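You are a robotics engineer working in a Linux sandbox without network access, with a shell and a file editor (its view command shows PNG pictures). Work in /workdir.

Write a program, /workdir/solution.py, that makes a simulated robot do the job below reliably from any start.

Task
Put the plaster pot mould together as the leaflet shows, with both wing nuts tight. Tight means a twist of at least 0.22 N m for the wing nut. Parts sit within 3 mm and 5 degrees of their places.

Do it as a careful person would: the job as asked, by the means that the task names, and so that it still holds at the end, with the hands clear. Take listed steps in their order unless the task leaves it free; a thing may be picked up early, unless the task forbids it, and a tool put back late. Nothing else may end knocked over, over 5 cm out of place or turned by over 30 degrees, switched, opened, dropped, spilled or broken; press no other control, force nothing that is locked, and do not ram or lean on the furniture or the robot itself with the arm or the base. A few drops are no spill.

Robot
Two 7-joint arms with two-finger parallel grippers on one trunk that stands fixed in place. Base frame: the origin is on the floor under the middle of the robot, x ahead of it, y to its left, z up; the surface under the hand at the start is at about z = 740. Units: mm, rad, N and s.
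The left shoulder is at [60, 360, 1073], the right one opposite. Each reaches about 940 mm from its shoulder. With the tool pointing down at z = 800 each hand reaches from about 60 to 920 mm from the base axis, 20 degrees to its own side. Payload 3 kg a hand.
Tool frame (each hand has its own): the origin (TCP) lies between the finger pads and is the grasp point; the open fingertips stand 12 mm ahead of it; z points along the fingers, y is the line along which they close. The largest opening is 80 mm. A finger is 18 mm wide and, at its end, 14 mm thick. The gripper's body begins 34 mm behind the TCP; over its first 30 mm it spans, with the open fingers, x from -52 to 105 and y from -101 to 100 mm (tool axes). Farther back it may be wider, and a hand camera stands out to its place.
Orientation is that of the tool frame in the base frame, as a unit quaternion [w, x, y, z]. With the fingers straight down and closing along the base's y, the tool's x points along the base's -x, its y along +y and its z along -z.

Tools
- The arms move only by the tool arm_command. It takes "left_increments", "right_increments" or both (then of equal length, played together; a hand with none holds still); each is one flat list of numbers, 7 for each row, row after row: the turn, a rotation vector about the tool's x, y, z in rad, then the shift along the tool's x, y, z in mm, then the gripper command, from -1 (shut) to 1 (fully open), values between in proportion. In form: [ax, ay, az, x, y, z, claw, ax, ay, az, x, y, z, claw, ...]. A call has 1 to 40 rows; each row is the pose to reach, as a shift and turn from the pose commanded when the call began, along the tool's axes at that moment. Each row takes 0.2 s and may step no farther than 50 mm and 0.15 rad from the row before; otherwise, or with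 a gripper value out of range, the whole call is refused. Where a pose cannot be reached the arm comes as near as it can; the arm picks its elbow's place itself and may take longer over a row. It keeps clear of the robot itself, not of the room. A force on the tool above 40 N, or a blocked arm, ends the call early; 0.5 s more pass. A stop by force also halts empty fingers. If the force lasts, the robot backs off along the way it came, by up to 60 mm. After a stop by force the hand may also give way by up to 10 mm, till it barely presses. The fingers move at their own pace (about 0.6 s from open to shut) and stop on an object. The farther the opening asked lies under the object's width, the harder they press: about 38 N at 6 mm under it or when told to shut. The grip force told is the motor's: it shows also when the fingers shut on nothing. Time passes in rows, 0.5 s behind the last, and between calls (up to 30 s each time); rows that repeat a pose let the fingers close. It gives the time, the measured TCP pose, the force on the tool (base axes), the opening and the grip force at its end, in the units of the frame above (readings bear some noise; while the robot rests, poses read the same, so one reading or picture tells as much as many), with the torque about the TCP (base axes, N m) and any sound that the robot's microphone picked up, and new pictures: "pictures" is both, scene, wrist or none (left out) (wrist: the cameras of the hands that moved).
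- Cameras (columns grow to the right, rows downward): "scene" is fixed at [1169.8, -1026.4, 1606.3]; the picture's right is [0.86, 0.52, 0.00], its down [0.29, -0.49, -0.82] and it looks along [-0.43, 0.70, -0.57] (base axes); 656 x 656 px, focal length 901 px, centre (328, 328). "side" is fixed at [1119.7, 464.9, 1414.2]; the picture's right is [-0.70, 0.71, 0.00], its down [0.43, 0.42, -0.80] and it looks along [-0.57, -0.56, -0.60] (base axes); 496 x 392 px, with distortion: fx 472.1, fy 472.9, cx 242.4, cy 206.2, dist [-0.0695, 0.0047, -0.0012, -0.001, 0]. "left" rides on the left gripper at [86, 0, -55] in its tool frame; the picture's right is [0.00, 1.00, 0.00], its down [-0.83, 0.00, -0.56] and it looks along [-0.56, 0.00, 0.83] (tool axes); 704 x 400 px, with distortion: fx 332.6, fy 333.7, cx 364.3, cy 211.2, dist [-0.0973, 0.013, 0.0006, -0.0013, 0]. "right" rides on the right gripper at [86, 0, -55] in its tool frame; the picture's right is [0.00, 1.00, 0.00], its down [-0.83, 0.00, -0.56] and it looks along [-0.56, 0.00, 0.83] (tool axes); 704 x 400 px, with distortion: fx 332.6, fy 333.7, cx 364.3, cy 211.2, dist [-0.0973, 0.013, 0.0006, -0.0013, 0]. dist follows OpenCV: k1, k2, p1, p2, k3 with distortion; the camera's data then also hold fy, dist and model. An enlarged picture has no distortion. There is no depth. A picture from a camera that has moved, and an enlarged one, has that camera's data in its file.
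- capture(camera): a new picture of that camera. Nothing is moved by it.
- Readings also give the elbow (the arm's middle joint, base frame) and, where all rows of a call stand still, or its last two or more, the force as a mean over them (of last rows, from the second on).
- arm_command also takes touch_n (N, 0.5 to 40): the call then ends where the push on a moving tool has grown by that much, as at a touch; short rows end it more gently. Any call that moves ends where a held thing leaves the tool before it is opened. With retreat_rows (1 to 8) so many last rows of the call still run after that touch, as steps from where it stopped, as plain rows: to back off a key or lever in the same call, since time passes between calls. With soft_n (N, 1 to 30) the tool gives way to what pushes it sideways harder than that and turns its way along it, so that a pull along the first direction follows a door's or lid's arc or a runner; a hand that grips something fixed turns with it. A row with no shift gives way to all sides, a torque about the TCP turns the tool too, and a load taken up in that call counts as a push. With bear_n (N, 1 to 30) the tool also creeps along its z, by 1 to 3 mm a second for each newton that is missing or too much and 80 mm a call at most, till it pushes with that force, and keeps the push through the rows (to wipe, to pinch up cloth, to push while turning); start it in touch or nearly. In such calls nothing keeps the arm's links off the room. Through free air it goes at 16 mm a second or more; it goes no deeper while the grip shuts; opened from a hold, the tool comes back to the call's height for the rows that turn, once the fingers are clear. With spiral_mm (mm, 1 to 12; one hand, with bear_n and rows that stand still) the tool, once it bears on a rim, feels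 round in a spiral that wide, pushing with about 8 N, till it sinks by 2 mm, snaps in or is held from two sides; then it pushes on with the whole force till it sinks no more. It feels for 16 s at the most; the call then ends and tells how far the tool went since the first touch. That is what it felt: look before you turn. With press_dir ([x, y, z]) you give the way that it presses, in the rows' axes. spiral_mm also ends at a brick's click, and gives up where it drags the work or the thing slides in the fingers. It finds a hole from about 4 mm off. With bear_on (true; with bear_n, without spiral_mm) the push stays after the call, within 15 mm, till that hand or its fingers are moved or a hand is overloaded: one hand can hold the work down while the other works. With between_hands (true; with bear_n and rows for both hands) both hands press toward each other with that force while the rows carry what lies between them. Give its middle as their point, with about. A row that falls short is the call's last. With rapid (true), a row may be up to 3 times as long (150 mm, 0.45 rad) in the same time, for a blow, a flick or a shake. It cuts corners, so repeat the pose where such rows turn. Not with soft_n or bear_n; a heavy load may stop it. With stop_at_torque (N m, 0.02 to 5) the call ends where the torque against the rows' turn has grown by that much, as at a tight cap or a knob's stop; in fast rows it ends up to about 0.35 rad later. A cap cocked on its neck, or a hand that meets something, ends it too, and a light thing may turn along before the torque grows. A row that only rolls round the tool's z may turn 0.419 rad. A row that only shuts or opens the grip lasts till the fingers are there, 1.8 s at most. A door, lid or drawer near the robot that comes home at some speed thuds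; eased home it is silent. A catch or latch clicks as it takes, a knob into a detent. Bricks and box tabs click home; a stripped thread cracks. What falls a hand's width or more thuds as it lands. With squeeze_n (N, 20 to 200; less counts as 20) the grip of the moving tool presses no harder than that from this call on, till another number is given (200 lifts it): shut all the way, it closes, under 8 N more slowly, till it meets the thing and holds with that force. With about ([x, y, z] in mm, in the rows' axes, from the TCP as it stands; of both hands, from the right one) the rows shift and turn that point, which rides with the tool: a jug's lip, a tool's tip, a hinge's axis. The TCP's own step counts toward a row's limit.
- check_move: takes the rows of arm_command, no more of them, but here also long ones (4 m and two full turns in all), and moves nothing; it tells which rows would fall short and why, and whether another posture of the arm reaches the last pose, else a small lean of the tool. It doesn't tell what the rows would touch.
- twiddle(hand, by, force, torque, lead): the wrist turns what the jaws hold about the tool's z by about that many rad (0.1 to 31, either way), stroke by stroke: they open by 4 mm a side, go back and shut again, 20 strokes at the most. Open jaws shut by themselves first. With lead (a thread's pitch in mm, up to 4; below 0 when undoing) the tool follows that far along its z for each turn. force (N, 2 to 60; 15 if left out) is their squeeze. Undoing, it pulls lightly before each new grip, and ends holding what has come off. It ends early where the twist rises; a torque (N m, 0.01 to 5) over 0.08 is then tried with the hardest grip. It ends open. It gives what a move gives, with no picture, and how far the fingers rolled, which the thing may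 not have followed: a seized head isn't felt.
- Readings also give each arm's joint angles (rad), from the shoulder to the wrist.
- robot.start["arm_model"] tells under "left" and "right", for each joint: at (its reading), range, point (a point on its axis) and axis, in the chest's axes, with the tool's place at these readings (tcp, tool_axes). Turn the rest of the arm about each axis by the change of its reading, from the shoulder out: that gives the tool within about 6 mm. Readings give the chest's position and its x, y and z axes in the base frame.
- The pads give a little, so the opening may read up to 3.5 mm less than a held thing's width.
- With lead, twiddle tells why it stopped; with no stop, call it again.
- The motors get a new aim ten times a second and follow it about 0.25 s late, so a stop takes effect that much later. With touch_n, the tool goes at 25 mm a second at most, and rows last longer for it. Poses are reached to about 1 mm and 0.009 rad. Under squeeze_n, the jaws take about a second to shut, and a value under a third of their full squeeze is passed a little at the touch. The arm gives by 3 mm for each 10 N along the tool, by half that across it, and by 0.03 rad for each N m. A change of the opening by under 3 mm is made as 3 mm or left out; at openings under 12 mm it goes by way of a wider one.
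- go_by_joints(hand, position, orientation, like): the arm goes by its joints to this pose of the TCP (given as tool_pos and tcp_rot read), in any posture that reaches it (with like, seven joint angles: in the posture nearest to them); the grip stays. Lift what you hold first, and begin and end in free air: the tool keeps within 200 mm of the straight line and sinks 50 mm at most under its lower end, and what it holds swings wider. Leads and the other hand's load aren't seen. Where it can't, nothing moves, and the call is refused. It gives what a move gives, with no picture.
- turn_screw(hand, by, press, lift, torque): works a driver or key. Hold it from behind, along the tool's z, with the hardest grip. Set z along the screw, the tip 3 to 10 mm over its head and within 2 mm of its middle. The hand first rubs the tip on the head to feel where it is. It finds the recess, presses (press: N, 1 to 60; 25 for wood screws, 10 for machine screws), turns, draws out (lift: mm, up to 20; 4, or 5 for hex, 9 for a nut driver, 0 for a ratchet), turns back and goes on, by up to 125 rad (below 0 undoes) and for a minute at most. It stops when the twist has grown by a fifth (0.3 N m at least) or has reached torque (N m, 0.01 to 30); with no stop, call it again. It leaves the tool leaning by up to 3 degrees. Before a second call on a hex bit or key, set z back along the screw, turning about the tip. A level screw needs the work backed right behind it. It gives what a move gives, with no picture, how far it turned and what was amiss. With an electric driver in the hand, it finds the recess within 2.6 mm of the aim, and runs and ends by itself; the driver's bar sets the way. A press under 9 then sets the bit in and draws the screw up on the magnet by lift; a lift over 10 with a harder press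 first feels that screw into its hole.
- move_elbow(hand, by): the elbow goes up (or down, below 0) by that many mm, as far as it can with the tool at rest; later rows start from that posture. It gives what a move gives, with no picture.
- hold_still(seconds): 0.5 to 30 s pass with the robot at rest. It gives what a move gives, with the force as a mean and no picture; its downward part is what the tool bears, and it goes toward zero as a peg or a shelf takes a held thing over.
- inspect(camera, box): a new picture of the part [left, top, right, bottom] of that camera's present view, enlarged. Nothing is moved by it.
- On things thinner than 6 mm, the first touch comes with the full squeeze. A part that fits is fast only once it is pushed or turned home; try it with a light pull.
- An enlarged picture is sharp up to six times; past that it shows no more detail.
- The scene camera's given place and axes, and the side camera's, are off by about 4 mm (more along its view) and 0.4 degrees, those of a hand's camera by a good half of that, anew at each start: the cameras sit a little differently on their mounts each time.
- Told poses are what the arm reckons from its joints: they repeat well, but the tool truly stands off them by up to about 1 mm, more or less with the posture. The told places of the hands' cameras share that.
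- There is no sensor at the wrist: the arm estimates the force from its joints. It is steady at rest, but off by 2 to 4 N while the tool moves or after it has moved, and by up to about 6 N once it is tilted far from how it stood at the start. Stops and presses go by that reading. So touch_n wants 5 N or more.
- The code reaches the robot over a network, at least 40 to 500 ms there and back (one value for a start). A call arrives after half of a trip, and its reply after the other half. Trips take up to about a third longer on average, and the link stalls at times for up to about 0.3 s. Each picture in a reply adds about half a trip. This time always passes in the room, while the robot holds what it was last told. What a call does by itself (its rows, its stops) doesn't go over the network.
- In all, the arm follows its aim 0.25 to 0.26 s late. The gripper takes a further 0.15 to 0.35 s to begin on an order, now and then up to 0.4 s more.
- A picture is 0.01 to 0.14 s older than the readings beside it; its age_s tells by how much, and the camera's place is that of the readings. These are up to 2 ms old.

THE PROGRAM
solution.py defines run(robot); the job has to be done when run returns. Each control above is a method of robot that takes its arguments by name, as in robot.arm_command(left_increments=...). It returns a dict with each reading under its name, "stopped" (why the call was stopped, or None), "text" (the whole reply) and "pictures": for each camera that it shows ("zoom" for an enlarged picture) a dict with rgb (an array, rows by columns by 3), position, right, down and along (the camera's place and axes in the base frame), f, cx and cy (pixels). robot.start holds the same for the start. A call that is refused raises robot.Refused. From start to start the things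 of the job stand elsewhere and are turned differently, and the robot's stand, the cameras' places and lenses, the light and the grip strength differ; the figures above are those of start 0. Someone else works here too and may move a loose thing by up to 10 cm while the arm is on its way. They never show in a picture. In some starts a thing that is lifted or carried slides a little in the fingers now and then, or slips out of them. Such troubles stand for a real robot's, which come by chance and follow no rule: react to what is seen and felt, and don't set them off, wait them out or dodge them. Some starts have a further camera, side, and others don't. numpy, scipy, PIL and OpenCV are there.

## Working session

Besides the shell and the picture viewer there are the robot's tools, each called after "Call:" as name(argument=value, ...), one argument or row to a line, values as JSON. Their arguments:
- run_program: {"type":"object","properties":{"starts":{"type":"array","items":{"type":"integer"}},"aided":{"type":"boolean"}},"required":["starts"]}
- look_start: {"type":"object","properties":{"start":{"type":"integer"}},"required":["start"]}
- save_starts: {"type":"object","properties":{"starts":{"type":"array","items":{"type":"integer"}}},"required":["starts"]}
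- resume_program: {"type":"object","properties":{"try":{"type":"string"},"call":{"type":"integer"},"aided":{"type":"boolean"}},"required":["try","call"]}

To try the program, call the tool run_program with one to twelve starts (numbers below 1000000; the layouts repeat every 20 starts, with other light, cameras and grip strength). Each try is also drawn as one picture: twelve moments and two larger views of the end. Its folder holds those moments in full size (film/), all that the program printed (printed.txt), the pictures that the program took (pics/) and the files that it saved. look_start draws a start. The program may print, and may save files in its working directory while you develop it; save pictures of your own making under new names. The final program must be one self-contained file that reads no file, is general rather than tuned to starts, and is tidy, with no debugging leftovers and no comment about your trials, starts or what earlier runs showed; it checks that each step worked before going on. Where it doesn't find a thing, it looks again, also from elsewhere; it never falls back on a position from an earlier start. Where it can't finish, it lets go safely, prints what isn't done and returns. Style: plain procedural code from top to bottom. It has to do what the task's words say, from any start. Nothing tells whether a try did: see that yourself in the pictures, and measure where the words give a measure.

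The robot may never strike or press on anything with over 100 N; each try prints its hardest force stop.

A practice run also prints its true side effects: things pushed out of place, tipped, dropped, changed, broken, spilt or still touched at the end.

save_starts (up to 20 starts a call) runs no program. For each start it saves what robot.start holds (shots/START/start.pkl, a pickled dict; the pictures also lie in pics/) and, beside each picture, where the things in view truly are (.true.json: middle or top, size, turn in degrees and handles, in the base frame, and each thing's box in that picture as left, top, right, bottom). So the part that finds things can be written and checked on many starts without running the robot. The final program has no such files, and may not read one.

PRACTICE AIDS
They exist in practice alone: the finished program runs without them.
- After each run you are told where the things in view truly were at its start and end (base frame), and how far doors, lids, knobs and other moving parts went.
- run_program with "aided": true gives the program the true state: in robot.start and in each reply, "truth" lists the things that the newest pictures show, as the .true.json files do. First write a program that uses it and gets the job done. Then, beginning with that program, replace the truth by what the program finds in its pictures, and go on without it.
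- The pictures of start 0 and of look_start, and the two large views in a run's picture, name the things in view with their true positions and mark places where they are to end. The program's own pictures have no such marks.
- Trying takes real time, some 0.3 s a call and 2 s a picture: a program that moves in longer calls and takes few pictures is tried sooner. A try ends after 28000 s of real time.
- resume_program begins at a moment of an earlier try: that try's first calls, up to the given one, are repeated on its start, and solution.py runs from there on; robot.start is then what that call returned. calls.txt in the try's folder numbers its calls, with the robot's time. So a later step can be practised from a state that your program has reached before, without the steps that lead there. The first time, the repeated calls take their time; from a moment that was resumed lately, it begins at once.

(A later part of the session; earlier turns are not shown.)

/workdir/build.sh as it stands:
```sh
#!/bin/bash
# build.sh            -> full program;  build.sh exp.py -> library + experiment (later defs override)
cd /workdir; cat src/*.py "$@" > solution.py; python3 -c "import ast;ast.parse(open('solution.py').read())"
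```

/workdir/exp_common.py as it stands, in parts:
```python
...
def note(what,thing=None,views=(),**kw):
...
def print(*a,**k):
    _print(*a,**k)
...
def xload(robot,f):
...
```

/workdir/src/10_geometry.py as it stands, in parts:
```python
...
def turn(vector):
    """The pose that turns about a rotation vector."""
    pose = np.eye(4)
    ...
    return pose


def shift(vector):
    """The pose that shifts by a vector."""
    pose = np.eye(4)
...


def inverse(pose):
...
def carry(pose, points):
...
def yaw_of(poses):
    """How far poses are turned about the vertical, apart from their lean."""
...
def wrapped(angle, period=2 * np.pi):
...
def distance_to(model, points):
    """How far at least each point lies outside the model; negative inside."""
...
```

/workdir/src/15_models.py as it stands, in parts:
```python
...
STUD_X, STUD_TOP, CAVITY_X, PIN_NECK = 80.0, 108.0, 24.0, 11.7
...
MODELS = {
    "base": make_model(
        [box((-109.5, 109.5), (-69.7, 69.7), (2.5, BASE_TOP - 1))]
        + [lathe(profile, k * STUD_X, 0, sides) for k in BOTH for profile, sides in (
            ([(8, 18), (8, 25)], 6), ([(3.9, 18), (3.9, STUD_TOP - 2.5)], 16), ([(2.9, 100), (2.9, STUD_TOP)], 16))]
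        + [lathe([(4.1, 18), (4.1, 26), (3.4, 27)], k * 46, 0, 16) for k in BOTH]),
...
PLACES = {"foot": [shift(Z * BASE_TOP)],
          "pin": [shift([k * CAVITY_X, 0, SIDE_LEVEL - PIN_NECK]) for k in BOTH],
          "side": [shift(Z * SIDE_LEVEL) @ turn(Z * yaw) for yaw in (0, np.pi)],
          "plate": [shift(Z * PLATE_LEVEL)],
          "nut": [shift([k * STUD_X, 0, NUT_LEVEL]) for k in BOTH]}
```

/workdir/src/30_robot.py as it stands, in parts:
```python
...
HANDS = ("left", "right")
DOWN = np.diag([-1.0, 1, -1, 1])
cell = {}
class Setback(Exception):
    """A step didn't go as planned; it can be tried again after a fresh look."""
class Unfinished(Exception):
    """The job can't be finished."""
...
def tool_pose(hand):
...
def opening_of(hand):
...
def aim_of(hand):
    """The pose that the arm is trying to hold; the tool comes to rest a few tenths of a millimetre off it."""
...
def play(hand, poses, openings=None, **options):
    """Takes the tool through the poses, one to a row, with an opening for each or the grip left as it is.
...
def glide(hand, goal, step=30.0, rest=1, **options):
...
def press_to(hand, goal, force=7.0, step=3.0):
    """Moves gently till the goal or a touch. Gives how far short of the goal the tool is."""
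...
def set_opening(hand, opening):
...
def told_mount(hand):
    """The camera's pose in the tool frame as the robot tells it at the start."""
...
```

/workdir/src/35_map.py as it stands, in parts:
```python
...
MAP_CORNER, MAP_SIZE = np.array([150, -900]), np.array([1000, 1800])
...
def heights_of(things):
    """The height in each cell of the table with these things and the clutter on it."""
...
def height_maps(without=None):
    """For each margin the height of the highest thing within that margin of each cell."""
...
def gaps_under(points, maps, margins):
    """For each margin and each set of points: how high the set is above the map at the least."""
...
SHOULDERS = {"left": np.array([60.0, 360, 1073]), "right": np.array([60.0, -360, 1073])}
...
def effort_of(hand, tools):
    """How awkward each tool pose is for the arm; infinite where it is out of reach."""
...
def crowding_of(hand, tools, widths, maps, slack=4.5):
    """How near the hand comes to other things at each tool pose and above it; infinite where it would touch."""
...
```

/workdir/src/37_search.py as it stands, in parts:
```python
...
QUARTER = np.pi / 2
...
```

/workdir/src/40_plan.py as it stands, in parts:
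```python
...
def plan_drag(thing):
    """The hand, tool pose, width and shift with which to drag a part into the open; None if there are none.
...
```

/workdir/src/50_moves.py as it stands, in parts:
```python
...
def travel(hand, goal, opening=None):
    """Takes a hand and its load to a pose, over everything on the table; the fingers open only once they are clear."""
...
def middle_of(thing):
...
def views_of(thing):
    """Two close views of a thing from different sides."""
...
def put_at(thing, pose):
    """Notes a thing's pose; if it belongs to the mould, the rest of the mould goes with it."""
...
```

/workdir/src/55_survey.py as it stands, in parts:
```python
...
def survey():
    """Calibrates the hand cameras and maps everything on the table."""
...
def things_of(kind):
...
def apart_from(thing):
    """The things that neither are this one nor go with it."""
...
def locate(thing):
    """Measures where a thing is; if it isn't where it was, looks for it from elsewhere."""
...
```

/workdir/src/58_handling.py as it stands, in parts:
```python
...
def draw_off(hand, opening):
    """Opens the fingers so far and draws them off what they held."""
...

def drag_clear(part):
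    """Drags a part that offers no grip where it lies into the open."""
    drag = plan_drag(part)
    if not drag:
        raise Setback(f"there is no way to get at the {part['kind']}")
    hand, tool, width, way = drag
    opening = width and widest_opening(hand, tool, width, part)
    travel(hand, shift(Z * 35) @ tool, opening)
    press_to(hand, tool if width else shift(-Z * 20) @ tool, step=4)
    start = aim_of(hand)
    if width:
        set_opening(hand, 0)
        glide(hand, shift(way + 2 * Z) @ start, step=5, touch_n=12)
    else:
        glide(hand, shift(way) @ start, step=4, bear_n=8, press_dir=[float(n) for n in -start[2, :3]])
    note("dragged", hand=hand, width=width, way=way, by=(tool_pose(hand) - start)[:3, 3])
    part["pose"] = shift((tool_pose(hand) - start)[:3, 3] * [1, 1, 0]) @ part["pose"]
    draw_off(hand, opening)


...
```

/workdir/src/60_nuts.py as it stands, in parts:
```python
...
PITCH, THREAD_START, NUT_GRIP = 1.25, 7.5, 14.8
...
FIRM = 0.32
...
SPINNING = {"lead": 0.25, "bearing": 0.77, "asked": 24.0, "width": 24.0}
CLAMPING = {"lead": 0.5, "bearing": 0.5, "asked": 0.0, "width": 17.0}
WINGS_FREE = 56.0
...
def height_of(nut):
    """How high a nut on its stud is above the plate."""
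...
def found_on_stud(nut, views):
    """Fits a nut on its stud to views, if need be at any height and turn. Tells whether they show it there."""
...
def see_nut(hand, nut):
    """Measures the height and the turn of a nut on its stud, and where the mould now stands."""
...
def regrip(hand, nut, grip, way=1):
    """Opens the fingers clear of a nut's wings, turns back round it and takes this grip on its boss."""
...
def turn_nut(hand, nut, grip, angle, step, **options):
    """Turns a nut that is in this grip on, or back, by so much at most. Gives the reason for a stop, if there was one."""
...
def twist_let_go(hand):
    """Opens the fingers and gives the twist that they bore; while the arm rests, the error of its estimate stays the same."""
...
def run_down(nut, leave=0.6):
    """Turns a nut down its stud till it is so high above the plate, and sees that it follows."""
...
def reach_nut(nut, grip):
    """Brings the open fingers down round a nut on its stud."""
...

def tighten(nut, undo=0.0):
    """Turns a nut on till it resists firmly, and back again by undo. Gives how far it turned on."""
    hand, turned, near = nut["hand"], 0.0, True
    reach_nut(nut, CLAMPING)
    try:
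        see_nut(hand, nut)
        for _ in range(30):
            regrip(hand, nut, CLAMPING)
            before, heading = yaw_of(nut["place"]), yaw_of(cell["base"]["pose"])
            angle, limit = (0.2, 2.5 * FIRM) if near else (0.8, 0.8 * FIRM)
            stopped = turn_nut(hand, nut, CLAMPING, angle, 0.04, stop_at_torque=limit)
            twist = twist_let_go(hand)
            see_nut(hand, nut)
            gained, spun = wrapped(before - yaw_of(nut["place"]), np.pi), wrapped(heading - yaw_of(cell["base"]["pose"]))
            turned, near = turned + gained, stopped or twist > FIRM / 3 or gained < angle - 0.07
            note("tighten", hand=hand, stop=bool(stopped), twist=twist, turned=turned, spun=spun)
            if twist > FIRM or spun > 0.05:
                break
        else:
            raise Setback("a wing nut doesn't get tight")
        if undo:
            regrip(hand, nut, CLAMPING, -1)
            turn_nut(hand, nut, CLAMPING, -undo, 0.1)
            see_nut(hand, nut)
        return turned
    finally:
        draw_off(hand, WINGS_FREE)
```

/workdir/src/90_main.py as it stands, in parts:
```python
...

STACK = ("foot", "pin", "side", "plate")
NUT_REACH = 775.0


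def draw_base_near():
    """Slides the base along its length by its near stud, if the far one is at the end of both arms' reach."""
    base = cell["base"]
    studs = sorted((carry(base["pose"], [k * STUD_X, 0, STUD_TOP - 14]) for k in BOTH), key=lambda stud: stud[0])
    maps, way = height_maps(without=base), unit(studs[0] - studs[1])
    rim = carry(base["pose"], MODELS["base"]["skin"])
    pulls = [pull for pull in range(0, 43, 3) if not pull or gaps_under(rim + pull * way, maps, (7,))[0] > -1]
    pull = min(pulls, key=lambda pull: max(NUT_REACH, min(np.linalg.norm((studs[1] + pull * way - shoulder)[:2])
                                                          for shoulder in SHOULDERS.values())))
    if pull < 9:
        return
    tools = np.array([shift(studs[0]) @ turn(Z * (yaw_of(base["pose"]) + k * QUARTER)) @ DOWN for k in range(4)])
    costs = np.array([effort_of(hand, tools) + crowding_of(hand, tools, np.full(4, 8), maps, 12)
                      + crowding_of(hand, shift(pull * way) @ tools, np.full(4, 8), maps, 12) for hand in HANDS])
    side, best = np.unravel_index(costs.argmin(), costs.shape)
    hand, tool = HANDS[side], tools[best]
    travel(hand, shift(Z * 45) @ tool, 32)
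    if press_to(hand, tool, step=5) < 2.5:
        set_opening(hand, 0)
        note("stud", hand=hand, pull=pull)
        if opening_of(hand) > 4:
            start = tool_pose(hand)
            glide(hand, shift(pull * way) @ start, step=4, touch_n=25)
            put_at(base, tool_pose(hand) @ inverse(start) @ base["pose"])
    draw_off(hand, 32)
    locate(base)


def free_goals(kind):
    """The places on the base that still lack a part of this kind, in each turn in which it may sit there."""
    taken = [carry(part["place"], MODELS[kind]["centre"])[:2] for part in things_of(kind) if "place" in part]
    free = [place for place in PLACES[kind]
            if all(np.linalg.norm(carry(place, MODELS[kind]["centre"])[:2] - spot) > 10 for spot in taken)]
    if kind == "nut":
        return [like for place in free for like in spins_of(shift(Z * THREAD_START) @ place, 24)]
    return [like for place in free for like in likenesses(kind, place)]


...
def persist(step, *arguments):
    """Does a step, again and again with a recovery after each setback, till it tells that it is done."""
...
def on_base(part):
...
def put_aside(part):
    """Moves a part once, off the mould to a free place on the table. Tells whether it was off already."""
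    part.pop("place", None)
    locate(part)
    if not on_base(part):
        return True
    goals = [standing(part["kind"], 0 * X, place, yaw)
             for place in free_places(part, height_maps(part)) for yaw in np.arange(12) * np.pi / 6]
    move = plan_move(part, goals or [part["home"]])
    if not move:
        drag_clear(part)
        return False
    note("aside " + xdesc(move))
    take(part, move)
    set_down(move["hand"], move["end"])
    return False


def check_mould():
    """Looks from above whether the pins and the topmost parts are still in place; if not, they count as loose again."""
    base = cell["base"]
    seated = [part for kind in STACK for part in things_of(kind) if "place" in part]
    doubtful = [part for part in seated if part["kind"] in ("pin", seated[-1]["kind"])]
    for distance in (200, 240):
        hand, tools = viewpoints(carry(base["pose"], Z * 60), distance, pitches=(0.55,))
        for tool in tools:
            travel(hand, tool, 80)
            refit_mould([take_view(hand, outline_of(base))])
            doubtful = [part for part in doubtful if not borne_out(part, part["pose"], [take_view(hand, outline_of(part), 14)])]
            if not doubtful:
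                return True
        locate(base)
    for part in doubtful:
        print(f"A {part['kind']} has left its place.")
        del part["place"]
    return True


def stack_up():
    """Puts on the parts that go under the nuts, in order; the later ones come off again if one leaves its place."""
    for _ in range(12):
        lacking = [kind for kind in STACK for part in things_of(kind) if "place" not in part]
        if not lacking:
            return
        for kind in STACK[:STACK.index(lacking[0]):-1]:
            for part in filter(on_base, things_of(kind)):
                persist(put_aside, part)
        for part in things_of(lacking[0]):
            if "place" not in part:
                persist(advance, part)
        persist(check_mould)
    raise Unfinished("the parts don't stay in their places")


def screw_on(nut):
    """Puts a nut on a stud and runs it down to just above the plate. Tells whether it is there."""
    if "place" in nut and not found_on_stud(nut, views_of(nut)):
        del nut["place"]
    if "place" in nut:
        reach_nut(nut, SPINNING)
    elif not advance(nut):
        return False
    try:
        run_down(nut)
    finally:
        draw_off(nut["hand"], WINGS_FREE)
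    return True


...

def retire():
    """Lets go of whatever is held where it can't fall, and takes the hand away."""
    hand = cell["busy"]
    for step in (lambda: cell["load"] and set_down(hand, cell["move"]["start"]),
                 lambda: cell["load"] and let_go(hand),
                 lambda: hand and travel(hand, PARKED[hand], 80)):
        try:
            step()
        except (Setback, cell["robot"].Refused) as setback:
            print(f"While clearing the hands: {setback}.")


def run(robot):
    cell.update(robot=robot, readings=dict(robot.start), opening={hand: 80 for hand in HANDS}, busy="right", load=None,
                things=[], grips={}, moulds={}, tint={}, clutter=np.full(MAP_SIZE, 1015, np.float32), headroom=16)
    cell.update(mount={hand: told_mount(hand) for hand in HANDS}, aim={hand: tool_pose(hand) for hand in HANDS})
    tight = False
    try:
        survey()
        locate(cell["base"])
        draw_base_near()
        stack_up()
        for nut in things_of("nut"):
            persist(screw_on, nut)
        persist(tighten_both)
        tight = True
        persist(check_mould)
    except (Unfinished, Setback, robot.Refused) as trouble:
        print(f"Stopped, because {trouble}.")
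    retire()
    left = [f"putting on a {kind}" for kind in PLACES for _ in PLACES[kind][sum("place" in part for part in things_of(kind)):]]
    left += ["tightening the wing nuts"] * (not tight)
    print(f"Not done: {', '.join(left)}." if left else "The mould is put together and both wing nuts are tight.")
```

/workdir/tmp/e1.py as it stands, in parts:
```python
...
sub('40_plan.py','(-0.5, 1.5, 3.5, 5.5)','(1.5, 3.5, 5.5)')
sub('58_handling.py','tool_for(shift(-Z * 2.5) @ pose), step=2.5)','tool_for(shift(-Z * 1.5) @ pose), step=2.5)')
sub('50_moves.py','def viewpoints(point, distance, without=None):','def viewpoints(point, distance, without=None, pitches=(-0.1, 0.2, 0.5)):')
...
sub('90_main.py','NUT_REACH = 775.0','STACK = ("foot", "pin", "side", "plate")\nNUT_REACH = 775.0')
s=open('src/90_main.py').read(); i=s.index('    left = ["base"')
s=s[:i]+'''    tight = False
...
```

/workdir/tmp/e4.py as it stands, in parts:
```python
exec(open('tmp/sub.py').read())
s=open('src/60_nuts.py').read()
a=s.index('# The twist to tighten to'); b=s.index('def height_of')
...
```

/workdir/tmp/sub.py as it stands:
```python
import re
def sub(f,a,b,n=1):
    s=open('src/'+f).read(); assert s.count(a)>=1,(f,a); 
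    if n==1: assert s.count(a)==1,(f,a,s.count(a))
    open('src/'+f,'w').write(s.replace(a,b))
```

```bash
cd /workdir && python3 - <<'EOF'
exec(open('tmp/sub.py').read())
s=open('src/90_main.py').read()
a=s.index('def draw_base_near'); b=s.index('def free_goals')
s=s[:a]+'''def slide_base(distance):
    """Slides the base along its own length by a bare stud, by this distance or as far as there is room."""
    base, ahead, rim = cell["base"], np.sign(distance), MODELS["base"]["skin"]
    way, rim = ahead * base["pose"][:3, 0], carry(base["pose"], rim[rim[:, 0] * ahead >= 0])
    around = {7: cv2.dilate(heights_of(apart_from(base)), np.ones((15, 15)))}
    pull = max(pull for pull in range(0, int(abs(distance)) + 1, 3) if not pull or gaps_under(rim + pull * way, around, (7,))[0] > -1)
    if pull < 9:
        return
    end = -ahead if any("place" in nut and nut["place"][0, 3] * ahead > 0 for nut in things_of("nut")) else ahead
    stud = carry(base["pose"], [end * STUD_X, 0, STUD_TOP + (7 if "place" in things_of("plate")[0] else -14)])
    tools = np.array([shift(stud) @ turn(Z * (yaw_of(base["pose"]) + k * QUARTER)) @ DOWN for k in range(4)])
    maps = height_maps(without=base)
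    costs = np.array([effort_of(hand, tools) + crowding_of(hand, tools, np.full(4, 8), maps, 12)
                      + crowding_of(hand, shift(pull * way) @ tools, np.full(4, 8), maps, 12) for hand in HANDS])
    if np.isinf(costs).all():
        return
    side, best = np.unravel_index(costs.argmin(), costs.shape)
    hand, tool = HANDS[side], tools[best]
    travel(hand, shift(Z * 45) @ tool, 32)
    if press_to(hand, tool, step=5) < 2.5:
        set_opening(hand, 0)
        note("stud", hand=hand, pull=pull)
        if opening_of(hand) > 3:
            start = tool_pose(hand)
            glide(hand, shift(pull * way) @ start, step=4, touch_n=25)
            put_at(base, tool_pose(hand) @ inverse(start) @ base["pose"])
    draw_off(hand, 32)
    locate(base)


def draw_base_near():
    """Slides the base toward the robot, if its far stud is at the end of both arms' reach."""
    pose = cell["base"]["pose"]
    near = -np.sign(pose[0, 0])
    reaches = {pull: min(np.linalg.norm((carry(pose, X * near * (pull - STUD_X)) - shoulder)[:2]) for shoulder in SHOULDERS.values())
               for pull in range(0, MOST_SLIDE + 1, 3)}
    slide_base(near * min(reaches, key=lambda pull: max(reaches[pull], NUT_REACH)))


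def make_room(part):
    """Gets a part that offers no grip where it lies into the open, or else the mould away from it."""
    drag, seen = plan_drag(part), carry(inverse(cell["base"]["pose"]), middle_of(part))
    if drag:
        drag_clear(part, *drag)
    elif 0 < distance_to(MODELS["base"], seen[None] * [1, 1, 0] + 10 * Z)[0] < 50:
        slide_base(-np.sign(seen[0]) * MOST_SLIDE)
    else:
        raise Setback(f"there is no way to get at the {part['kind']}")


'''+s[b:]
s=s.replace('NUT_REACH = 775.0','NUT_REACH, MOST_SLIDE = 775.0, 42').replace('        drag_clear(part)\n','        make_room(part)\n')
open('src/90_main.py','w').write(s)
sub('58_handling.py','''def drag_clear(part):
    """Drags a part that offers no grip where it lies into the open."""
    drag = plan_drag(part)
    if not drag:
        raise Setback(f"there is no way to get at the {part['kind']}")
    hand, tool, width, way = drag
''','''def drag_clear(part, hand, tool, width, way):
    """Drags a part over the table, between the fingers if it has a width, else under their tips."""
''')
EOF
cat > exp_d.py <<'EOF'


def run(robot):
    import os
    t=robot.start['t']
    f={'a':'/workdir/runs/039_start31/state134.pkl','b':'/workdir/runs/039_start26/state235.pkl'}['a' if t<700 else 'b']
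    xload(robot,f)
    for h in HANDS: cell['aim'][h]=tool_pose(h)
    nut=[n for n in things_of('nut') if 'place' not in n]
    nut=min(nut,key=lambda n:np.linalg.norm(middle_of(n)-middle_of(cell['base'])))
    try:
        persist(screw_on,nut)
    except Unfinished as e: print(e)
    retire()
EOF
./build.sh exp_common.py exp_d.py; sed -n '256,260p' runs/039_start31/calls.txt | cut -c1-150; sed -n '495,499p' runs/039_start26/calls.txt | cut -c1-150
```

```text
256 495.9 s inspect
257 501.1 s arm_command
258 501.3 s inspect
259 510.6 s arm_command
260 515.0 s arm_command
495 1038.2 s inspect
496 1042.5 s arm_command
497 1042.6 s inspect
498 1047.7 s arm_command
499 1047.8 s inspect
```

Call:
resume_program(
  try="039_start31",
  call=258,
  aided=true,
)

```text
start 31: the program ran to its end; ended at 681 s after 69 calls; force stops 0; side effects: none; picture: runs/044_start31/film.png
truly, at the start (base frame, mm): mould base middle [633.0, 39.0, 794.0], turned -150.0 degrees; plaster foot piece middle [640.0, 289.0, 763.0], turned -92.0 degrees; drain pin middle [595.0, 410.0, 755.0], turned -96.0 degrees; plaster side piece middle [726.0, 315.0, 775.0], turned -99.0 degrees; drain pin middle [774.0, 320.0, 755.0], turned 20.0 degrees; plaster side piece middle [644.0, -194.0, 775.0], turned 87.0 degrees; pouring plate middle [738.0, -216.0, 767.0], turned -91.0 degrees; wing nut middle [653.0, -316.0, 760.0], turned 156.0 degrees; wing nut middle [569.0, -144.0, 760.0], turned 106.0 degrees; ware board middle [663.0, -215.0, 750.0], turned -91.0 degrees; ware board middle [645.0, 289.0, 752.0], turned -92.0 degrees
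truly, at the end (base frame, mm): mould base middle [633.0, 39.0, 794.0], turned -150.0 degrees; plaster foot piece middle [633.0, 39.0, 774.0], turned -150.0 degrees; drain pin middle [613.0, 27.0, 785.0], turned -134.0 degrees; plaster side piece middle [641.0, 26.0, 808.0], turned -150.0 degrees; drain pin middle [659.0, 53.0, 792.0], turned -25.0 degrees; plaster side piece middle [626.0, 52.0, 808.0], turned 30.0 degrees; pouring plate middle [634.0, 39.0, 834.0], turned -150.0 degrees; wing nut middle [653.0, -316.0, 760.0], turned 156.0 degrees; wing nut middle [564.0, -1.0, 852.0], turned 13.0 degrees; tea towel middle [633.0, -504.0, 758.0], its own corners [[626.0, -490.0, 741.0], [580.0, -596.0, 745.0], [589.0, -589.0, 754.0], [742.0, -428.0, 741.0]], 30% lying open; pink mailer left inner wall middle [410.0, -693.0, 741.0], turned to 0.0 degrees (shut 90.0, open 0.0); pink mailer left wall top middle [410.0, -728.0, 741.0], turned to 0.0 degrees (shut 90.0, open 0.0); ware board middle [645.0, 289.0, 752.0], turned -92.0 degrees; pink mailer left outer wall middle [410.0, -764.0, 741.0], turned to -0.0 degrees (shut 90.0, open 0.0); pink mailer left back ear middle [495.0, -776.0, 741.0], turned to 0.0 degrees (shut 90.0, open 0.0)
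truly, parts that move: pink mailer left inner wall turns from 90 (shut) to 0 (open) degrees: 0 at the start, 0 to 0 on the way, 0 at the end; pink mailer left wall top turns from 90 (shut) to 0 (open) degrees: 0 at the start, 0 to 0 on the way, 0 at the end; pink mailer left outer wall turns from 90 (shut) to 0 (open) degrees: -0 at the start, -0 to -0 on the way, -0 at the end; pink mailer left back ear turns from 90 (shut) to 0 (open) degrees: 0 at the start, 0 to 0 on the way, 0 at the end
```

```bash
cd /workdir && cat runs/044_start31/log.txt | sed 's/ all \[.*//' | cut -c1-170; grep "TRUE.*pin" runs/039_start31/log.txt | tail -5
```

```text
134 t503 checkpoint screw_on calls 258
   TRUE t508 base (632.0, 38.0, 794.0, 0) rel [ 0.3 -0.1 54.9]
   TRUE t508 foot (632.0, 38.0, 774.0, 0) rel [ 0.3 -0.1 34.9]
   TRUE t508 pin+1 (611.0, 26.0, 785.0, 0) rel [24.5 -0.3 45.9]
   TRUE t508 side+1 (640.0, 25.0, 808.0, 0) rel [-0.1 15.1 68.9]
   TRUE t508 pin-1 (653.0, 50.0, 785.0, 0) rel [-23.9   0.   45.9]
   TRUE t508 side-1 (625.0, 51.0, 808.0, 0) rel [ -0.1 -14.9  68.9]
   TRUE t508 plate (632.0, 38.0, 834.0, 0) rel [ 0.4 -0.1 94.9]
135 t513 close nut [500.81 4.85 746.88] yaw 124.1 lean 72.4 shown 0.5
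136 t539 dragged p [454.3 -40.1 756.9] F [-1.8 1. 0.6] Tz -0.17 gap 4.0 width 43.67 way [-49.5 -49.5 0. ] by [-49.56 -49.05 2. ]
137 t542 checkpoint screw_on calls 270
138 t546 elbow p [458.7 -38.1 850.5] F [-1. 0.8 0.4] Tz 0.03 gap 80.1 drop 25.0 q [-0.04 0.55 0.82 2.2 -1. 0.62 -1.62]
139 t547 raised p [457.7 -38.3 850.7] F [-1.6 0.8 -0.1] Tz 0.03 gap 80.1 q [ 0.41 0.39 0.36 2.24 -0.65 0.45 -1.83] s None
   TRUE t547 foot (633.0, 40.0, 774.0, 0) rel [-1.6 -1.4 34.9]
   TRUE t547 pin+1 (612.0, 28.0, 785.0, 0) rel [22.6 -1.5 45.9]
   TRUE t547 side+1 (641.0, 27.0, 808.0, 0) rel [-1.9 13.9 68.9]
   TRUE t547 pin-1 (659.0, 53.0, 792.0, 25) rel [-30.6   0.4  53. ]
   TRUE t547 plate (634.0, 39.0, 834.0, 0) rel [-1.9  0.  94.9]
140 t552 close nut [439.28 -48.71 738.82] yaw -150.6 lean 0.1 shown 0.62
141 t558 plan r w19 g[ 0. 0. 15.] pitch -0>0 roll 1.0>0.9 FINAL [563. -2. 847.] lean 0
142 t563 refit nut [439.56 -49.06 739.83] yaw -151.0 lean 0.2 q 0.69 by [ 0.28 -0.35 -0.19]
143 t572 gripped p [439.6 -48.9 754.4] F [-3.1 -1.6 0.5] Tz 0.21 gap 16.9 short 0.32 width 19.0
   TRUE t580 nut+1 (562.0, -2.0, 893.0, 0) rel [ 81.1  -0.6 153.8]
144 t580 refit nut [562.96 -1.71 881.07] yaw 30.1 lean 0.1 q 0.67 by [-0.16 -0.23 -0.46]
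145 t580 mould base [633.62 38.95 738.95] yaw -150.0 lean 0.3 q 0.74 by [ 1.3 0.98 -0.13]
   TRUE t585 nut+1 (564.0, -2.0, 865.0, 0) rel [ 80.9   0.2 126. ]
146 t585 refit nut [564.05 -2.38 852.87] yaw 29.9 lean 0.2 q 0.63 by [-0.19 -0.12 -0.2 ]
147 t585 mould base [633.57 38.46 738.77] yaw -150.0 lean 0.2 q 0.71 by [-0.05 -0.5 -0.18]
148 t587 refit nut [564.78 -1.93 853.41] yaw 29.9 lean 0.1 q 0.64 by [0.03 0.05 0.04]
149 t587 mould base [633.67 38.72 738.79] yaw -150.0 lean 0.2 q 0.71 by [0.1 0.27 0.02]
150 t588 drop nut [564.78 -1.13 850.31] yaw 29.9 lean 0.1 p [565. -1. 865.5] F [-2.1 0.6 1.8] Tz 0.29 gap 16.9 off [0.05 0.34 3.87]
151 t597 stroke p [564.8 -1.6 865.4] F [-1.9 0.4 1.2] Tz 0.21 gap 24.2 turned 1.0 high 7.3 s None e [ 0.07 -0.14]
152 t600 stroke p [565.5 -1.5 865.5] F [-3.7 -0.3 1.1] Tz 0.08 gap 24.2 turned 2.99 high 6.71 s None e [ 0.77 -0.04]
   TRUE t600 nut+1 (564.0, -1.0, 858.0, 0) rel [ 80.4  -0.8 119.1]
153 t600 mould base [633.72 38.73 739.13] yaw -150.0 lean 0.1 q 0.78 by [0.05 0. 0.33]
154 t600 nut nut [564.28 -1.38 845.4 ] yaw 163.5 lean 0.3 q 0.73 n 3 high 6.22 off [-0.29 -0.01] lag 0.04
155 t608 stroke p [564.8 -1.4 860.8] F [-0.8 1. 0.2] Tz -0.04 gap 24.2 turned 3.15 high 5.59 s None e [0.07 0.06]
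156 t608 mould base [634.07 38.52 739.16] yaw -150.0 lean 0.1 q 0.78 by [ 0.36 -0.2 0.03]
157 t608 nut nut [564.63 -1.72 844.79] yaw -14.8 lean 0.4 q 0.7 n 3 high 5.67 off [-0.23 -0.03] lag 0.04
158 t616 stroke p [564.8 -1.4 859.3] F [-1.4 -0.8 0.1] Tz 0.24 gap 24.2 turned 3.14 high 5.04 s None e [0.07 0.06]
159 t624 stroke p [565. -1.7 858.7] F [-1.5 0.6 1. ] Tz 0.06 gap 24.0 turned 3.15 high 4.42 s None e [ 0.27 -0.24]
160 t632 stroke p [564.6 -1.7 858.4] F [-1.1 -0.2 -0.5] Tz 0.07 gap 24.0 turned 3.14 high 3.79 s None e [-0.13 -0.24]
161 t632 mould base [633.55 38.5 738.98] yaw -149.7 lean 0.1 q 0.82 by [-0.52 -0.03 -0.18]
162 t632 nut nut [564.31 -1.94 842.82] yaw 166.9 lean 0.4 q 0.71 n 3 high 3.83 off [-0.23 -0.01] lag 0.04
163 t641 stroke p [565.1 -1.7 857.6] F [-3.7 2.6 0.8] Tz 0.16 gap 24.2 turned 3.15 high 3.2 s None e [ 0.37 -0.24]
164 t649 stroke p [564.6 -1.6 857.1] F [-3.1 -1.2 1.3] Tz 0.21 gap 24.2 turned 3.15 high 2.58 s None e [-0.13 -0.14]
165 t657 stroke p [564.6 -1.7 856.4] F [-2.2 -0.1 1.5] Tz 0.23 gap 24.2 turned 3.15 high 1.95 s None e [-0.13 -0.24]
166 t657 mould base [633.44 38.13 739.04] yaw -150.2 lean 0.3 q 0.79 by [-0.11 -0.37 0.06]
167 t657 nut nut [564.29 -1.82 841.07] yaw -12.3 lean 0.3 q 0.72 n 3 high 1.77 off [-0.22 -0.03] lag 0.04
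168 t665 stroke p [564.8 -1.3 855.9] F [-3.4 0.1 1.4] Tz 0.06 gap 24.4 turned 3.15 high 1.14 s None e [0.07 0.16]
169 t673 stroke p [564.8 -1.4 855.2] F [-3.2 3. 0.6] Tz 0.28 gap 24.2 turned 2.73 high 0.6 s None e [0.07 0.06]
   TRUE t673 nut+1 (564.0, -1.0, 852.0, 0) rel [ 80.1  -1.  112.7]
170 t673 mould base [633.44 38.6 739.3 ] yaw -150.0 lean 0.4 q 0.73 by [0. 0.47 0.26]
171 t673 nut nut [564.57 -1.68 840.07] yaw 13.2 lean 0.2 q 0.71 n 3 high 0.59 off [-0.07 0.1 ] lag 0.03
   TRUE t179 pin-1 (653.0, 50.0, 802.0, 1) rel [-23.8   0.3  62.9]
   TRUE t188 pin-1 (653.0, 50.0, 785.0, 0) rel [-23.9   0.4  45.8]
   TRUE t217 pin+1 (612.0, 26.0, 869.0, 1) rel [ 23.1   0.9 130.1]
   TRUE t222 pin+1 (611.0, 26.0, 803.0, 1) rel [23.9  0.1 63.7]
   TRUE t231 pin+1 (611.0, 26.0, 785.0, 0) rel [23.9  0.1 45.8]
```

```bash
cd /workdir && sed -n '1,16p' runs/044_start31/trace.txt | cut -c1-260; cat runs/044_start31/printed.txt | tail -5; ls runs/044_start31/film
```

```text
259 t507.9 arm_command right n21  p[487.6   0.5 843.7] q[ 0.89  0.38 -0.18  2.26  0.12  0.41  0.1 ] F[-0.6  1.3  0.3] T[-0.31 -0.04  0.13] gap79.6  
261 t513.3 arm_command right n21  p[504.   11.8 846.2] q[ 0.68  0.42  0.03  2.15 -0.41  0.54 -1.56] F[-1.5 -0.2  2.5] T[ 0.02 -0.19  0.2 ] gap79.6  
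263 t522.4 arm_command right n25  p[ 470.7 -500.7 1089.1] q[ 0.06 -0.38 -0.36  2.4  -0.15  1.11 -0.21] F[-2.7 -1.1  0.8] T[ 0.07 -0.23  0.08] gap79.6  
265 t529.8 arm_command left n32  p[504.7   8.6 789.9] q[ 0.41  0.64  0.44  2.09 -1.51  1.01 -0.62] F[-3.   1.9  0.7] T[-0.01 -0.26 -0.16] gap63.8  
266 t532.5 arm_command left n10 {'touch_n': 7.0} p[503.9   9.3 754.8] q[ 0.41  0.73  0.43  2.05 -1.58  1.02 -0.57] F[-2.8  0.5  1.3] T[ 0.12 -0.33  0.  ] gap63.8  
267 t534.8 arm_command left n2  p[503.9   8.9 755. ] q[ 0.41  0.73  0.43  2.05 -1.57  1.02 -0.57] F[-2.2  1.1  1.2] T[ 0.03 -0.27 -0.14] gap4.0  
268 t538.8 arm_command left n16 {'touch_n': 12} p[454.3 -40.1 756.9] q[ 0.51  0.75  0.48  2.02 -1.49  1.11 -0.54] F[-1.8  1.   0.6] T[ 0.11 -0.08 -0.17] gap4.0  
269 t540.8 arm_command left n2  p[454.4 -40.  756.8] q[ 0.51  0.75  0.48  2.02 -1.49  1.11 -0.54] F[-1.6  0.9  1. ] T[ 0.1  -0.06 -0.16] gap64.0  
270 t542.3 arm_command left n4  p[454.4 -40.2 786.9] q[ 0.49  0.68  0.51  2.06 -1.45  1.11 -0.58] F[-2.4 -0.1  1. ] T[ 0.03 -0.32 -0.13] gap64.0  
271 t545.6 arm_command left n12  p[458.7 -38.1 850.5] q[-0.04  0.55  0.82  2.2  -1.    0.62 -1.62] F[-1.   0.8  0.4] T[-0.05 -0.16  0.03] gap80.1  
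272 t547.1 move_elbow left n0 {'by': 24.995628592291723} p[457.7 -38.3 850.7] q[ 0.41  0.39  0.36  2.24 -0.65  0.45 -1.83] F[-1.6  0.8 -0.1] T[-0.13 -0.25  0.03] gap80.1  
274 t551.7 arm_command left n17  p[461.   -9.4 846.9] q[ 0.41  0.36  0.31  2.29 -0.08  0.45 -0.8 ] F[-1.2  0.3 -0.5] T[-0.08 -0.12  0.07] gap80.1  
276 t558.3 arm_command left n20  p[ 470.8  500.2 1090. ] q[-0.23 -0.36 -0.09  2.4  -0.04  1.1  -0.3 ] F[-0.2 -0.4  0.5] T[ 0.04 -0.15 -0.01] gap80.1  
279 t563.3 arm_command right n19  p[438.1 -48.1 800. ] q[ 0.61  0.37  0.07  2.42 -0.06  0.35  0.21] F[-2.4  0.2  0. ] T[-0.12 -0.31  0.2 ] gap39.2  
281 t565.0 arm_command right n3  p[439.8 -49.7 784.9] q[ 0.62  0.41  0.06  2.4  -0.07  0.33  0.23] F[-3.1 -0.5 -1. ] T[-0.08 -0.37  0.17] gap39.2  
282 t566.1 arm_command right n2  p[439.9 -49.7 785. ] q[ 0.62  0.41  0.06  2.4  -0.07  0.33  0.23] F[-3.  -0.7 -0.8] T[-0.07 -0.37  0.17] gap39.2  
00_0s.png
01_23s.png
02_48s.png
03_105s.png
04_134s.png
05_175s.png
06_231s.png
07_290s.png
08_362s.png
09_448s.png
10_563s.png
11_681s.png
```

```bash
cd /workdir
cat exp_n.py; cat runs/042_start35/printed.txt | cut -c1-220 | tail -30
```

```text
def xbegin(robot):
    cell.update(robot=robot, readings=dict(robot.start), opening={hand: 80 for hand in HANDS}, busy="right", load=None,
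                things=[], grips={}, moulds={}, tint={}, clutter=np.full(MAP_SIZE, 1015, np.float32), headroom=16)
    cell.update(mount={hand: told_mount(hand) for hand in HANDS}, aim={hand: tool_pose(hand) for hand in HANDS})
    survey(); locate(cell['base'])
def xwatch(truth): cell['truth']=truth
def xpeek(hand,place,msg):
    nut=cell['load']
    around = carry(cell["base"]["pose"] @ place, box((-25, 25), (-25, 25), (-8, 0)))
    view = take_view(hand, np.vstack([outline_of(nut), around]), margin=10)
    tool=tool_pose(hand)
    fits=[fit(MODELS['nut'],nut['pose']@turn(Z*k*.45),[view],3,(),(2,2,2,.05,.05,.05)) for k in (0,-1,1)]
    pose,q=max(fits,key=lambda r:r[1]); rel=inverse(tool)@pose; nut['pose']=pose; cell['grasp']=rel
    tr=[t for t in cell['truth'] if t['name'] in('mould base',)]
    print(msg,'tool',(tool[:3,3]-cell['goal'][:3,3]).round(2),'F',force_on(hand),'Tz',cell['readings'][hand+'_wrist_torque'][2],'gap',opening_of(hand),'inhand',rel[:3,3],'yaw %.1f lean %.1f q %.2f'%(np.degrees(yaw_of(pose)-yaw_of(tool@DOWN)),np.degrees(lean_of(pose)),q),'z %.2f'%pose[2,3],[(t['centre'],t['tilt']) for t in tr],{k:v for k,v in cell['readings'].items() if 'sound' in k or 'heard' in k})
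def start_thread(hand, place):
    nut, spins = cell["load"], spins_of(place, 24)
    place = spins[np.abs(room_to_turn(hand, [tool_for(cell["base"]["pose"] @ spin) for spin in spins]) - 3.5).argmin()]
    bring_over(hand, place, first=True)
    for _ in range(2):
        bring_over(hand, place)
    cell['trial']=cell.get('trial',-1)+1
    goal=cell['goal']=tool_for(cell['base']['pose']@place)
    goal=goal@shift(X*(0,2)[cell['trial']%2])
    for dz in (4.5,3.5,3,2.5,2,1.5,1,.5,0,-.5,-1.5,0,1,2,3,4,6):
        s=glide(hand,shift(Z*dz)@goal,step=1,rest=3); xpeek(hand,place,'dz %.1f'%dz)
    glide(hand,shift(Z*2)@goal,step=1,rest=3)
    for k in range(3):
        play(hand,rolled(aim_of(hand),-.5,.1)+[aim_of(hand)@turn(-Z*.5)]*3); xpeek(hand,place,'undo')
    for dz in (2,4,8):
        glide(hand,shift(Z*dz)@aim_of(hand),step=1,rest=3); xpeek(hand,place,'lift %.1f'%dz)
    if cell['trial']%2==0: return start_thread(hand,place)
    cell['load']=None; nut['place']=place; nut['hand']=hand
def run(robot):
    xbegin(robot)
    nut=min(things_of('nut'),key=lambda n:n['pose'][1,3])
    persist(advance,nut)
dz 6.0 tool [ 0.06 -0.55  5.86] F [ 0.4  0.7 -0.5] Tz -0.18 gap 17.1 inhand [ 0.28  0.04 14.67] yaw 0.3 lean 0.8 q 0.62 z 853.03 [([665.0, -27.0, 794.0], 0)] {}
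undo tool [ 0.06 -0.25  2.06] F [-0.6 -0.4  0.1] Tz -0.15 gap 17.1 inhand [ 0.45 -0.01 14.52] yaw 1.0 lean 0.9 q 0.63 z 849.38 [([665.0, -27.0, 794.0], 0)] {}
undo tool [-0.04  0.35  1.66] F [0.6 0.8 0.2] Tz -0.12 gap 17.1 inhand [ 0.36 -0.07 14.58] yaw 0.3 lean 2.0 q 0.67 z 848.92 [([665.0, -27.0, 794.0], 0)] {}
undo tool [0.06 0.35 1.26] F [0.3 0.  0.8] Tz -0.03 gap 17.1 inhand [ 0.24 -0.07 14.67] yaw 0.2 lean 2.8 q 0.63 z 848.44 [([665.0, -27.0, 794.0], 0)] {}
lift 2.0 tool [0.26 0.05 3.76] F [2.  0.2 0.3] Tz -0.02 gap 17.1 inhand [ 0.24 -0.06 14.68] yaw 0.1 lean 2.8 q 0.61 z 850.93 [([665.0, -27.0, 794.0], 0)] {}
lift 4.0 tool [0.16 0.35 7.36] F [ 2.1  0.4 -1.7] Tz -0.2 gap 17.1 inhand [ 0.28 -0.07 14.66] yaw 0.2 lean 2.8 q 0.64 z 854.54 [([665.0, -27.0, 794.0], 0)] {}
lift 8.0 tool [ 0.86 -0.05 15.36] F [ 0.8  1.1 -1.9] Tz -0.15 gap 17.1 inhand [ 0.36 -0.07 14.61] yaw 0.2 lean 2.8 q 0.64 z 862.60 [([665.0, -27.0, 794.0], 0)] {}
dz 4.5 tool [ 1.33 -1.23  5.04] F [1.1 1.  0. ] Tz -0.12 gap 17.1 inhand [ 0.33 -0.02 14.69] yaw 0.1 lean 0.5 q 0.67 z 852.61 [([665.0, -27.0, 794.0], 0)] {}
dz 3.5 tool [ 1.23 -1.43  3.34] F [ 0.2  0.8 -0.2] Tz -0.17 gap 17.1 inhand [ 0.23 -0.01 14.75] yaw 0.1 lean 0.4 q 0.62 z 850.86 [([665.0, -27.0, 794.0], 0)] {}
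dz 3.0 tool [ 1.23 -1.33  2.84] F [ 0.  -0.5 -1.8] Tz -0.17 gap 17.1 inhand [ 0.3  -0.01 14.69] yaw 0.2 lean 0.3 q 0.64 z 850.41 [([665.0, -27.0, 794.0], 0)] {}
dz 2.5 tool [ 1.23 -1.03  2.54] F [-0.9  0.  -1.5] Tz -0.16 gap 17.1 inhand [ 0.27 -0.01 14.74] yaw 0.1 lean 0.5 q 0.63 z 850.07 [([665.0, -27.0, 794.0], 0)] {}
dz 2.0 tool [ 1.93 -1.43  1.54] F [ 0.2 -0.8  0.1] Tz -0.16 gap 17.1 inhand [ 0.25  0.01 14.73] yaw 0.1 lean 0.5 q 0.62 z 849.08 [([665.0, -27.0, 794.0], 0)] {}
dz 1.5 tool [ 1.93 -1.43  1.54] F [ 0.2 -0.8  0.1] Tz -0.15 gap 17.1 inhand [ 0.27  0.01 14.74] yaw 0.1 lean 0.5 q 0.63 z 849.07 [([665.0, -27.0, 794.0], 0)] {}
dz 1.0 tool [-0.07 -1.63  0.04] F [-3.9 -0.6 -0.7] Tz -0.19 gap 17.1 inhand [-2.64  0.07 15.62] yaw 0.3 lean 1.1 q 0.65 z 846.81 [([663.0, -29.0, 794.0], 0)] {}
dz 0.5 tool [ 2.03 -1.43  0.54] F [-2.3 -0.4 -0.7] Tz -0.23 gap 17.1 inhand [-2.55  0.04 15.68] yaw 0.5 lean 0.5 q 0.60 z 847.23 [([665.0, -29.0, 794.0], 0)] {}
dz 0.0 tool [ 2.03 -1.43  0.54] F [-2.3 -0.4 -0.8] Tz -0.24 gap 17.1 inhand [-2.62  0.01 15.72] yaw 0.4 lean 0.6 q 0.59 z 847.19 [([665.0, -29.0, 794.0], 0)] {}
dz -0.5 tool [ 1.93 -1.43  0.44] F [ 0.  -0.1 -0.2] Tz -0.2 gap 17.1 inhand [-2.58  0.03 15.7 ] yaw 0.5 lean 0.6 q 0.61 z 847.12 [([665.0, -29.0, 794.0], 0)] {}
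dz -1.5 tool [ 2.03 -1.43  0.34] F [-1.1 -1.   4.6] Tz -0.11 gap 17.1 inhand [-2.71  0.03 15.77] yaw 0.6 lean 0.9 q 0.61 z 846.97 [([665.0, -29.0, 794.0], 0)] {}
dz 0.0 tool [ 1.93 -1.33  0.44] F [-2.3 -1.2  4.9] Tz -0.13 gap 17.1 inhand [-2.43  0.03 15.68] yaw 0.6 lean 0.2 q 0.60 z 847.12 [([665.0, -29.0, 794.0], 0)] {}
dz 1.0 tool [ 1.93 -1.33  0.44] F [-1.2 -0.6  3.3] Tz -0.14 gap 17.1 inhand [-2.36 -0.   15.66] yaw 0.5 lean 0.3 q 0.59 z 847.13 [([665.0, -29.0, 794.0], 0)] {}
dz 2.0 tool [ 1.93 -1.33  0.44] F [ 2.2 -0.7  0.7] Tz -0.11 gap 17.1 inhand [-2.1   0.02 15.55] yaw 0.3 lean 1.0 q 0.58 z 847.23 [([665.0, -29.0, 794.0], 0)] {}
dz 3.0 tool [ 1.03 -1.23  2.94] F [ 0.8 -0.2 -1. ] Tz -0.19 gap 16.7 inhand [-2.77 -0.06 15.99] yaw 0.7 lean 0.4 q 0.63 z 849.34 [([663.0, -29.0, 794.0], 0)] {}
dz 4.0 tool [ 0.83 -1.33  3.34] F [ 0.   0.3 -0.2] Tz -0.07 gap 16.7 inhand [-2.68  0.02 15.92] yaw 0.9 lean 0.5 q 0.63 z 849.81 [([663.0, -29.0, 794.0], 0)] {}
dz 6.0 tool [ 1.53 -1.73  6.04] F [ 0.6  0.1 -0.3] Tz -0.14 gap 16.7 inhand [-2.74 -0.02 15.95] yaw 1.0 lean 0.4 q 0.64 z 852.48 [([663.0, -29.0, 794.0], 0)] {}
undo tool [ 1.23 -1.73  1.34] F [ 0.9  2.1 -2.6] Tz -0.28 gap 16.7 inhand [-3.39  0.06 16.53] yaw 3.5 lean 0.3 q 0.67 z 847.21 [([662.0, -29.0, 794.0], 0)] {}
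undo tool [ 0.83 -1.23  3.54] F [-1.9  1.4  1.8] Tz -0.39 gap 15.2 inhand [-3.18  0.13 18.72] yaw 335.6 lean 0.2 q 0.68 z 847.15 [([662.0, -30.0, 794.0], 0)] {}
undo tool [ 2.13 -3.03  3.24] F [ 2.3 -2.2  2.7] Tz -0.46 gap 16.3 inhand [-0.58  0.16 18.64] yaw 315.5 lean 0.9 q 0.46 z 846.86 [([662.0, -6.0, 794.0], 0)] {}
lift 2.0 tool [ 0.73 -2.13  3.24] F [-0.1 -0.7 -1. ] Tz -0.38 gap 16.3 inhand [-0.33  0.17 18.5 ] yaw 288.8 lean 0.2 q 0.57 z 847.02 [([660.0, -4.0, 794.0], 0)] {}
lift 4.0 tool [ 0.93 -1.43  8.34] F [ 0.9  1.3 -0.7] Tz -0.15 gap 15.2 inhand [-0.59  0.17 19.41] yaw 263.2 lean 0.8 q 0.56 z 851.20 [([660.0, -3.0, 794.0], 0)] {}
lift 8.0 tool [ 0.83 -1.43 16.14] F [ 0.8  1.8 -0.1] Tz -0.18 gap 15.2 inhand [-0.75  0.16 19.52] yaw 263.3 lean 0.9 q 0.59 z 858.89 [([660.0, -3.0, 794.0], 0)] {}
```

```bash
cd /workdir && python3 - <<'EOF'
exec(open('tmp/sub.py').read())
sub('58_handling.py','''        set_opening(hand, 0)
        glide(hand, shift(way + 2 * Z) @ start, step=5, touch_n=12)
''','''        play(hand, [start] * 20, np.linspace(opening, 0, 20))
        glide(hand, shift(way + 2 * Z) @ start, step=5, touch_n=12)
''')
s=open('src/60_nuts.py').read()
a=s.index('def tighten(nut')
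s=s[:a]+'''def turn_home(nut, way):
    """Turns a nut on (way 1) or back (way -1) till it resists firmly. Gives how far it turned."""
    hand, turned, near = nut["hand"], 0.0, True
    for _ in range(30):
        regrip(hand, nut, CLAMPING, way)
        before, heading = yaw_of(nut["place"]), yaw_of(cell["base"]["pose"])
        angle, limit = (0.2, 2.5 * FIRM) if near else (0.8, 0.8 * FIRM)
        stopped = turn_nut(hand, nut, CLAMPING, way * angle, 0.04, stop_at_torque=limit)
        twist = way * twist_let_go(hand)
        see_nut(hand, nut)
        gained = way * wrapped(before - yaw_of(nut["place"]), np.pi)
        spun = way * wrapped(heading - yaw_of(cell["base"]["pose"]))
        turned, near = turned + gained, stopped or twist > FIRM / 3 or gained < angle - 0.07
        note("tighten", hand=hand, stop=bool(stopped), twist=twist, turned=turned, spun=spun)
        if twist > FIRM or spun > 0.05:
            return turned
    raise Setback("a wing nut turns and turns")


def tighten(nut, undo=0.0):
    """Turns a nut on till it resists firmly, and back again by undo. Gives how far it turned on."""
    hand = nut["hand"]
    reach_nut(nut, CLAMPING)
    try:
        see_nut(hand, nut)
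        turned = turn_home(nut, 1)
        if undo:
            regrip(hand, nut, CLAMPING, -1)
            turn_nut(hand, nut, CLAMPING, -undo, 0.1)
            see_nut(hand, nut)
        return turned
    finally:
        draw_off(hand, WINGS_FREE)


def unscrew(nut):
    """Turns a nut up to the start of its thread; while it is tight, the hand holds the mould down with it."""
    hand = nut["hand"]
    reach_nut(nut, CLAMPING)
    try:
        see_nut(hand, nut)
        regrip(hand, nut, CLAMPING, -1)
        play(hand, [aim_of(hand)] * 8, bear_n=15)
        turn_nut(hand, nut, CLAMPING, -2.0, 0.06, bear_n=15)
        for _ in range(16):
            set_opening(hand, WINGS_FREE)
            see_nut(hand, nut)
            left = (THREAD_START - 0.8 - height_of(nut)) / PITCH * 2 * np.pi
            if left < 0.5:
                return turn_home(nut, -1)
            regrip(hand, nut, SPINNING, -1)
            if turn_nut(hand, nut, SPINNING, -min(left, np.pi), 0.4):
                break
        raise Setback("a wing nut doesn't come up its stud")
    finally:
        draw_off(hand, WINGS_FREE)
'''
open('src/60_nuts.py','w').write(s)
sub('90_main.py','''    part.pop("place", None)
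    locate(part)
    if not on_base(part):
''','''    if part["kind"] == "nut" and "place" in part and found_on_stud(part, views_of(part)):
        unscrew(part)
        del part["place"]
    else:
        part.pop("place", None)
        locate(part)
    if not on_base(part):
''')
s=open('src/90_main.py').read()
a=s.index('def stack_up'); b=s.index('def screw_on')
s=s[:a]+s[b:]
s=s.replace('''def retire():''','''def assemble():
    """Does the leaflet's steps in order and checks each; the later parts come off again if one leaves its place."""
    order = list(PLACES)
    for _ in range(20):
        lacking = [kind for kind in order for part in things_of(kind) if "place" not in part]
        if lacking:
            cell["tight"] = False
            for kind in order[:order.index(lacking[0]):-1]:
                for part in filter(on_base, things_of(kind)):
                    persist(put_aside, part)
            for part in things_of(lacking[0]):
                if "place" not in part:
                    persist(screw_on if part["kind"] == "nut" else advance, part)
        elif not cell["tight"]:
            persist(tighten_both)
            cell["tight"] = True
        else:
            return
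        persist(check_mould)
    raise Unfinished("the parts don't stay in their places")


def retire():''')
s=s.replace('''        stack_up()
        for nut in things_of("nut"):
            persist(screw_on, nut)
        persist(tighten_both)
        tight = True
        persist(check_mould)
''','''        assemble()
''').replace('    tight = False\n','').replace('(not tight)','(not cell["tight"])').replace('headroom=16)','headroom=16,\n                tight=False)')
s=s.replace('''    seated = [part for kind in STACK for part in things_of(kind) if "place" in part]''','''    seated = [part for kind in PLACES for part in things_of(kind) if "place" in part and kind != "nut"]''').replace('STACK = ("foot", "pin", "side", "plate")\n','')
open('src/90_main.py','w').write(s)
EOF
grep -n STACK src/*.py
cat > exp_u.py <<'EOF'


def run(robot):
    cell.update(robot=robot, readings=dict(robot.start), opening={hand: 80 for hand in HANDS}, busy="right", load=None,
                things=[], grips={}, moulds={}, tint={}, clutter=np.full(MAP_SIZE, 1015, np.float32), headroom=16,tight=False)
    cell.update(mount={hand: told_mount(hand) for hand in HANDS}, aim={hand: tool_pose(hand) for hand in HANDS})
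    survey(); locate(cell['base'])
    nut=min(things_of('nut'),key=lambda n:n['pose'][1,3])
    try:
        persist(advance,nut); run_down(nut,5.0); draw_off(nut['hand'],WINGS_FREE)
        persist(put_aside,nut)
    except (Unfinished,Setback) as e: print('failed',e)
    retire()
EOF
./build.sh exp_common.py exp_u.py
```

```text
(no output)
```

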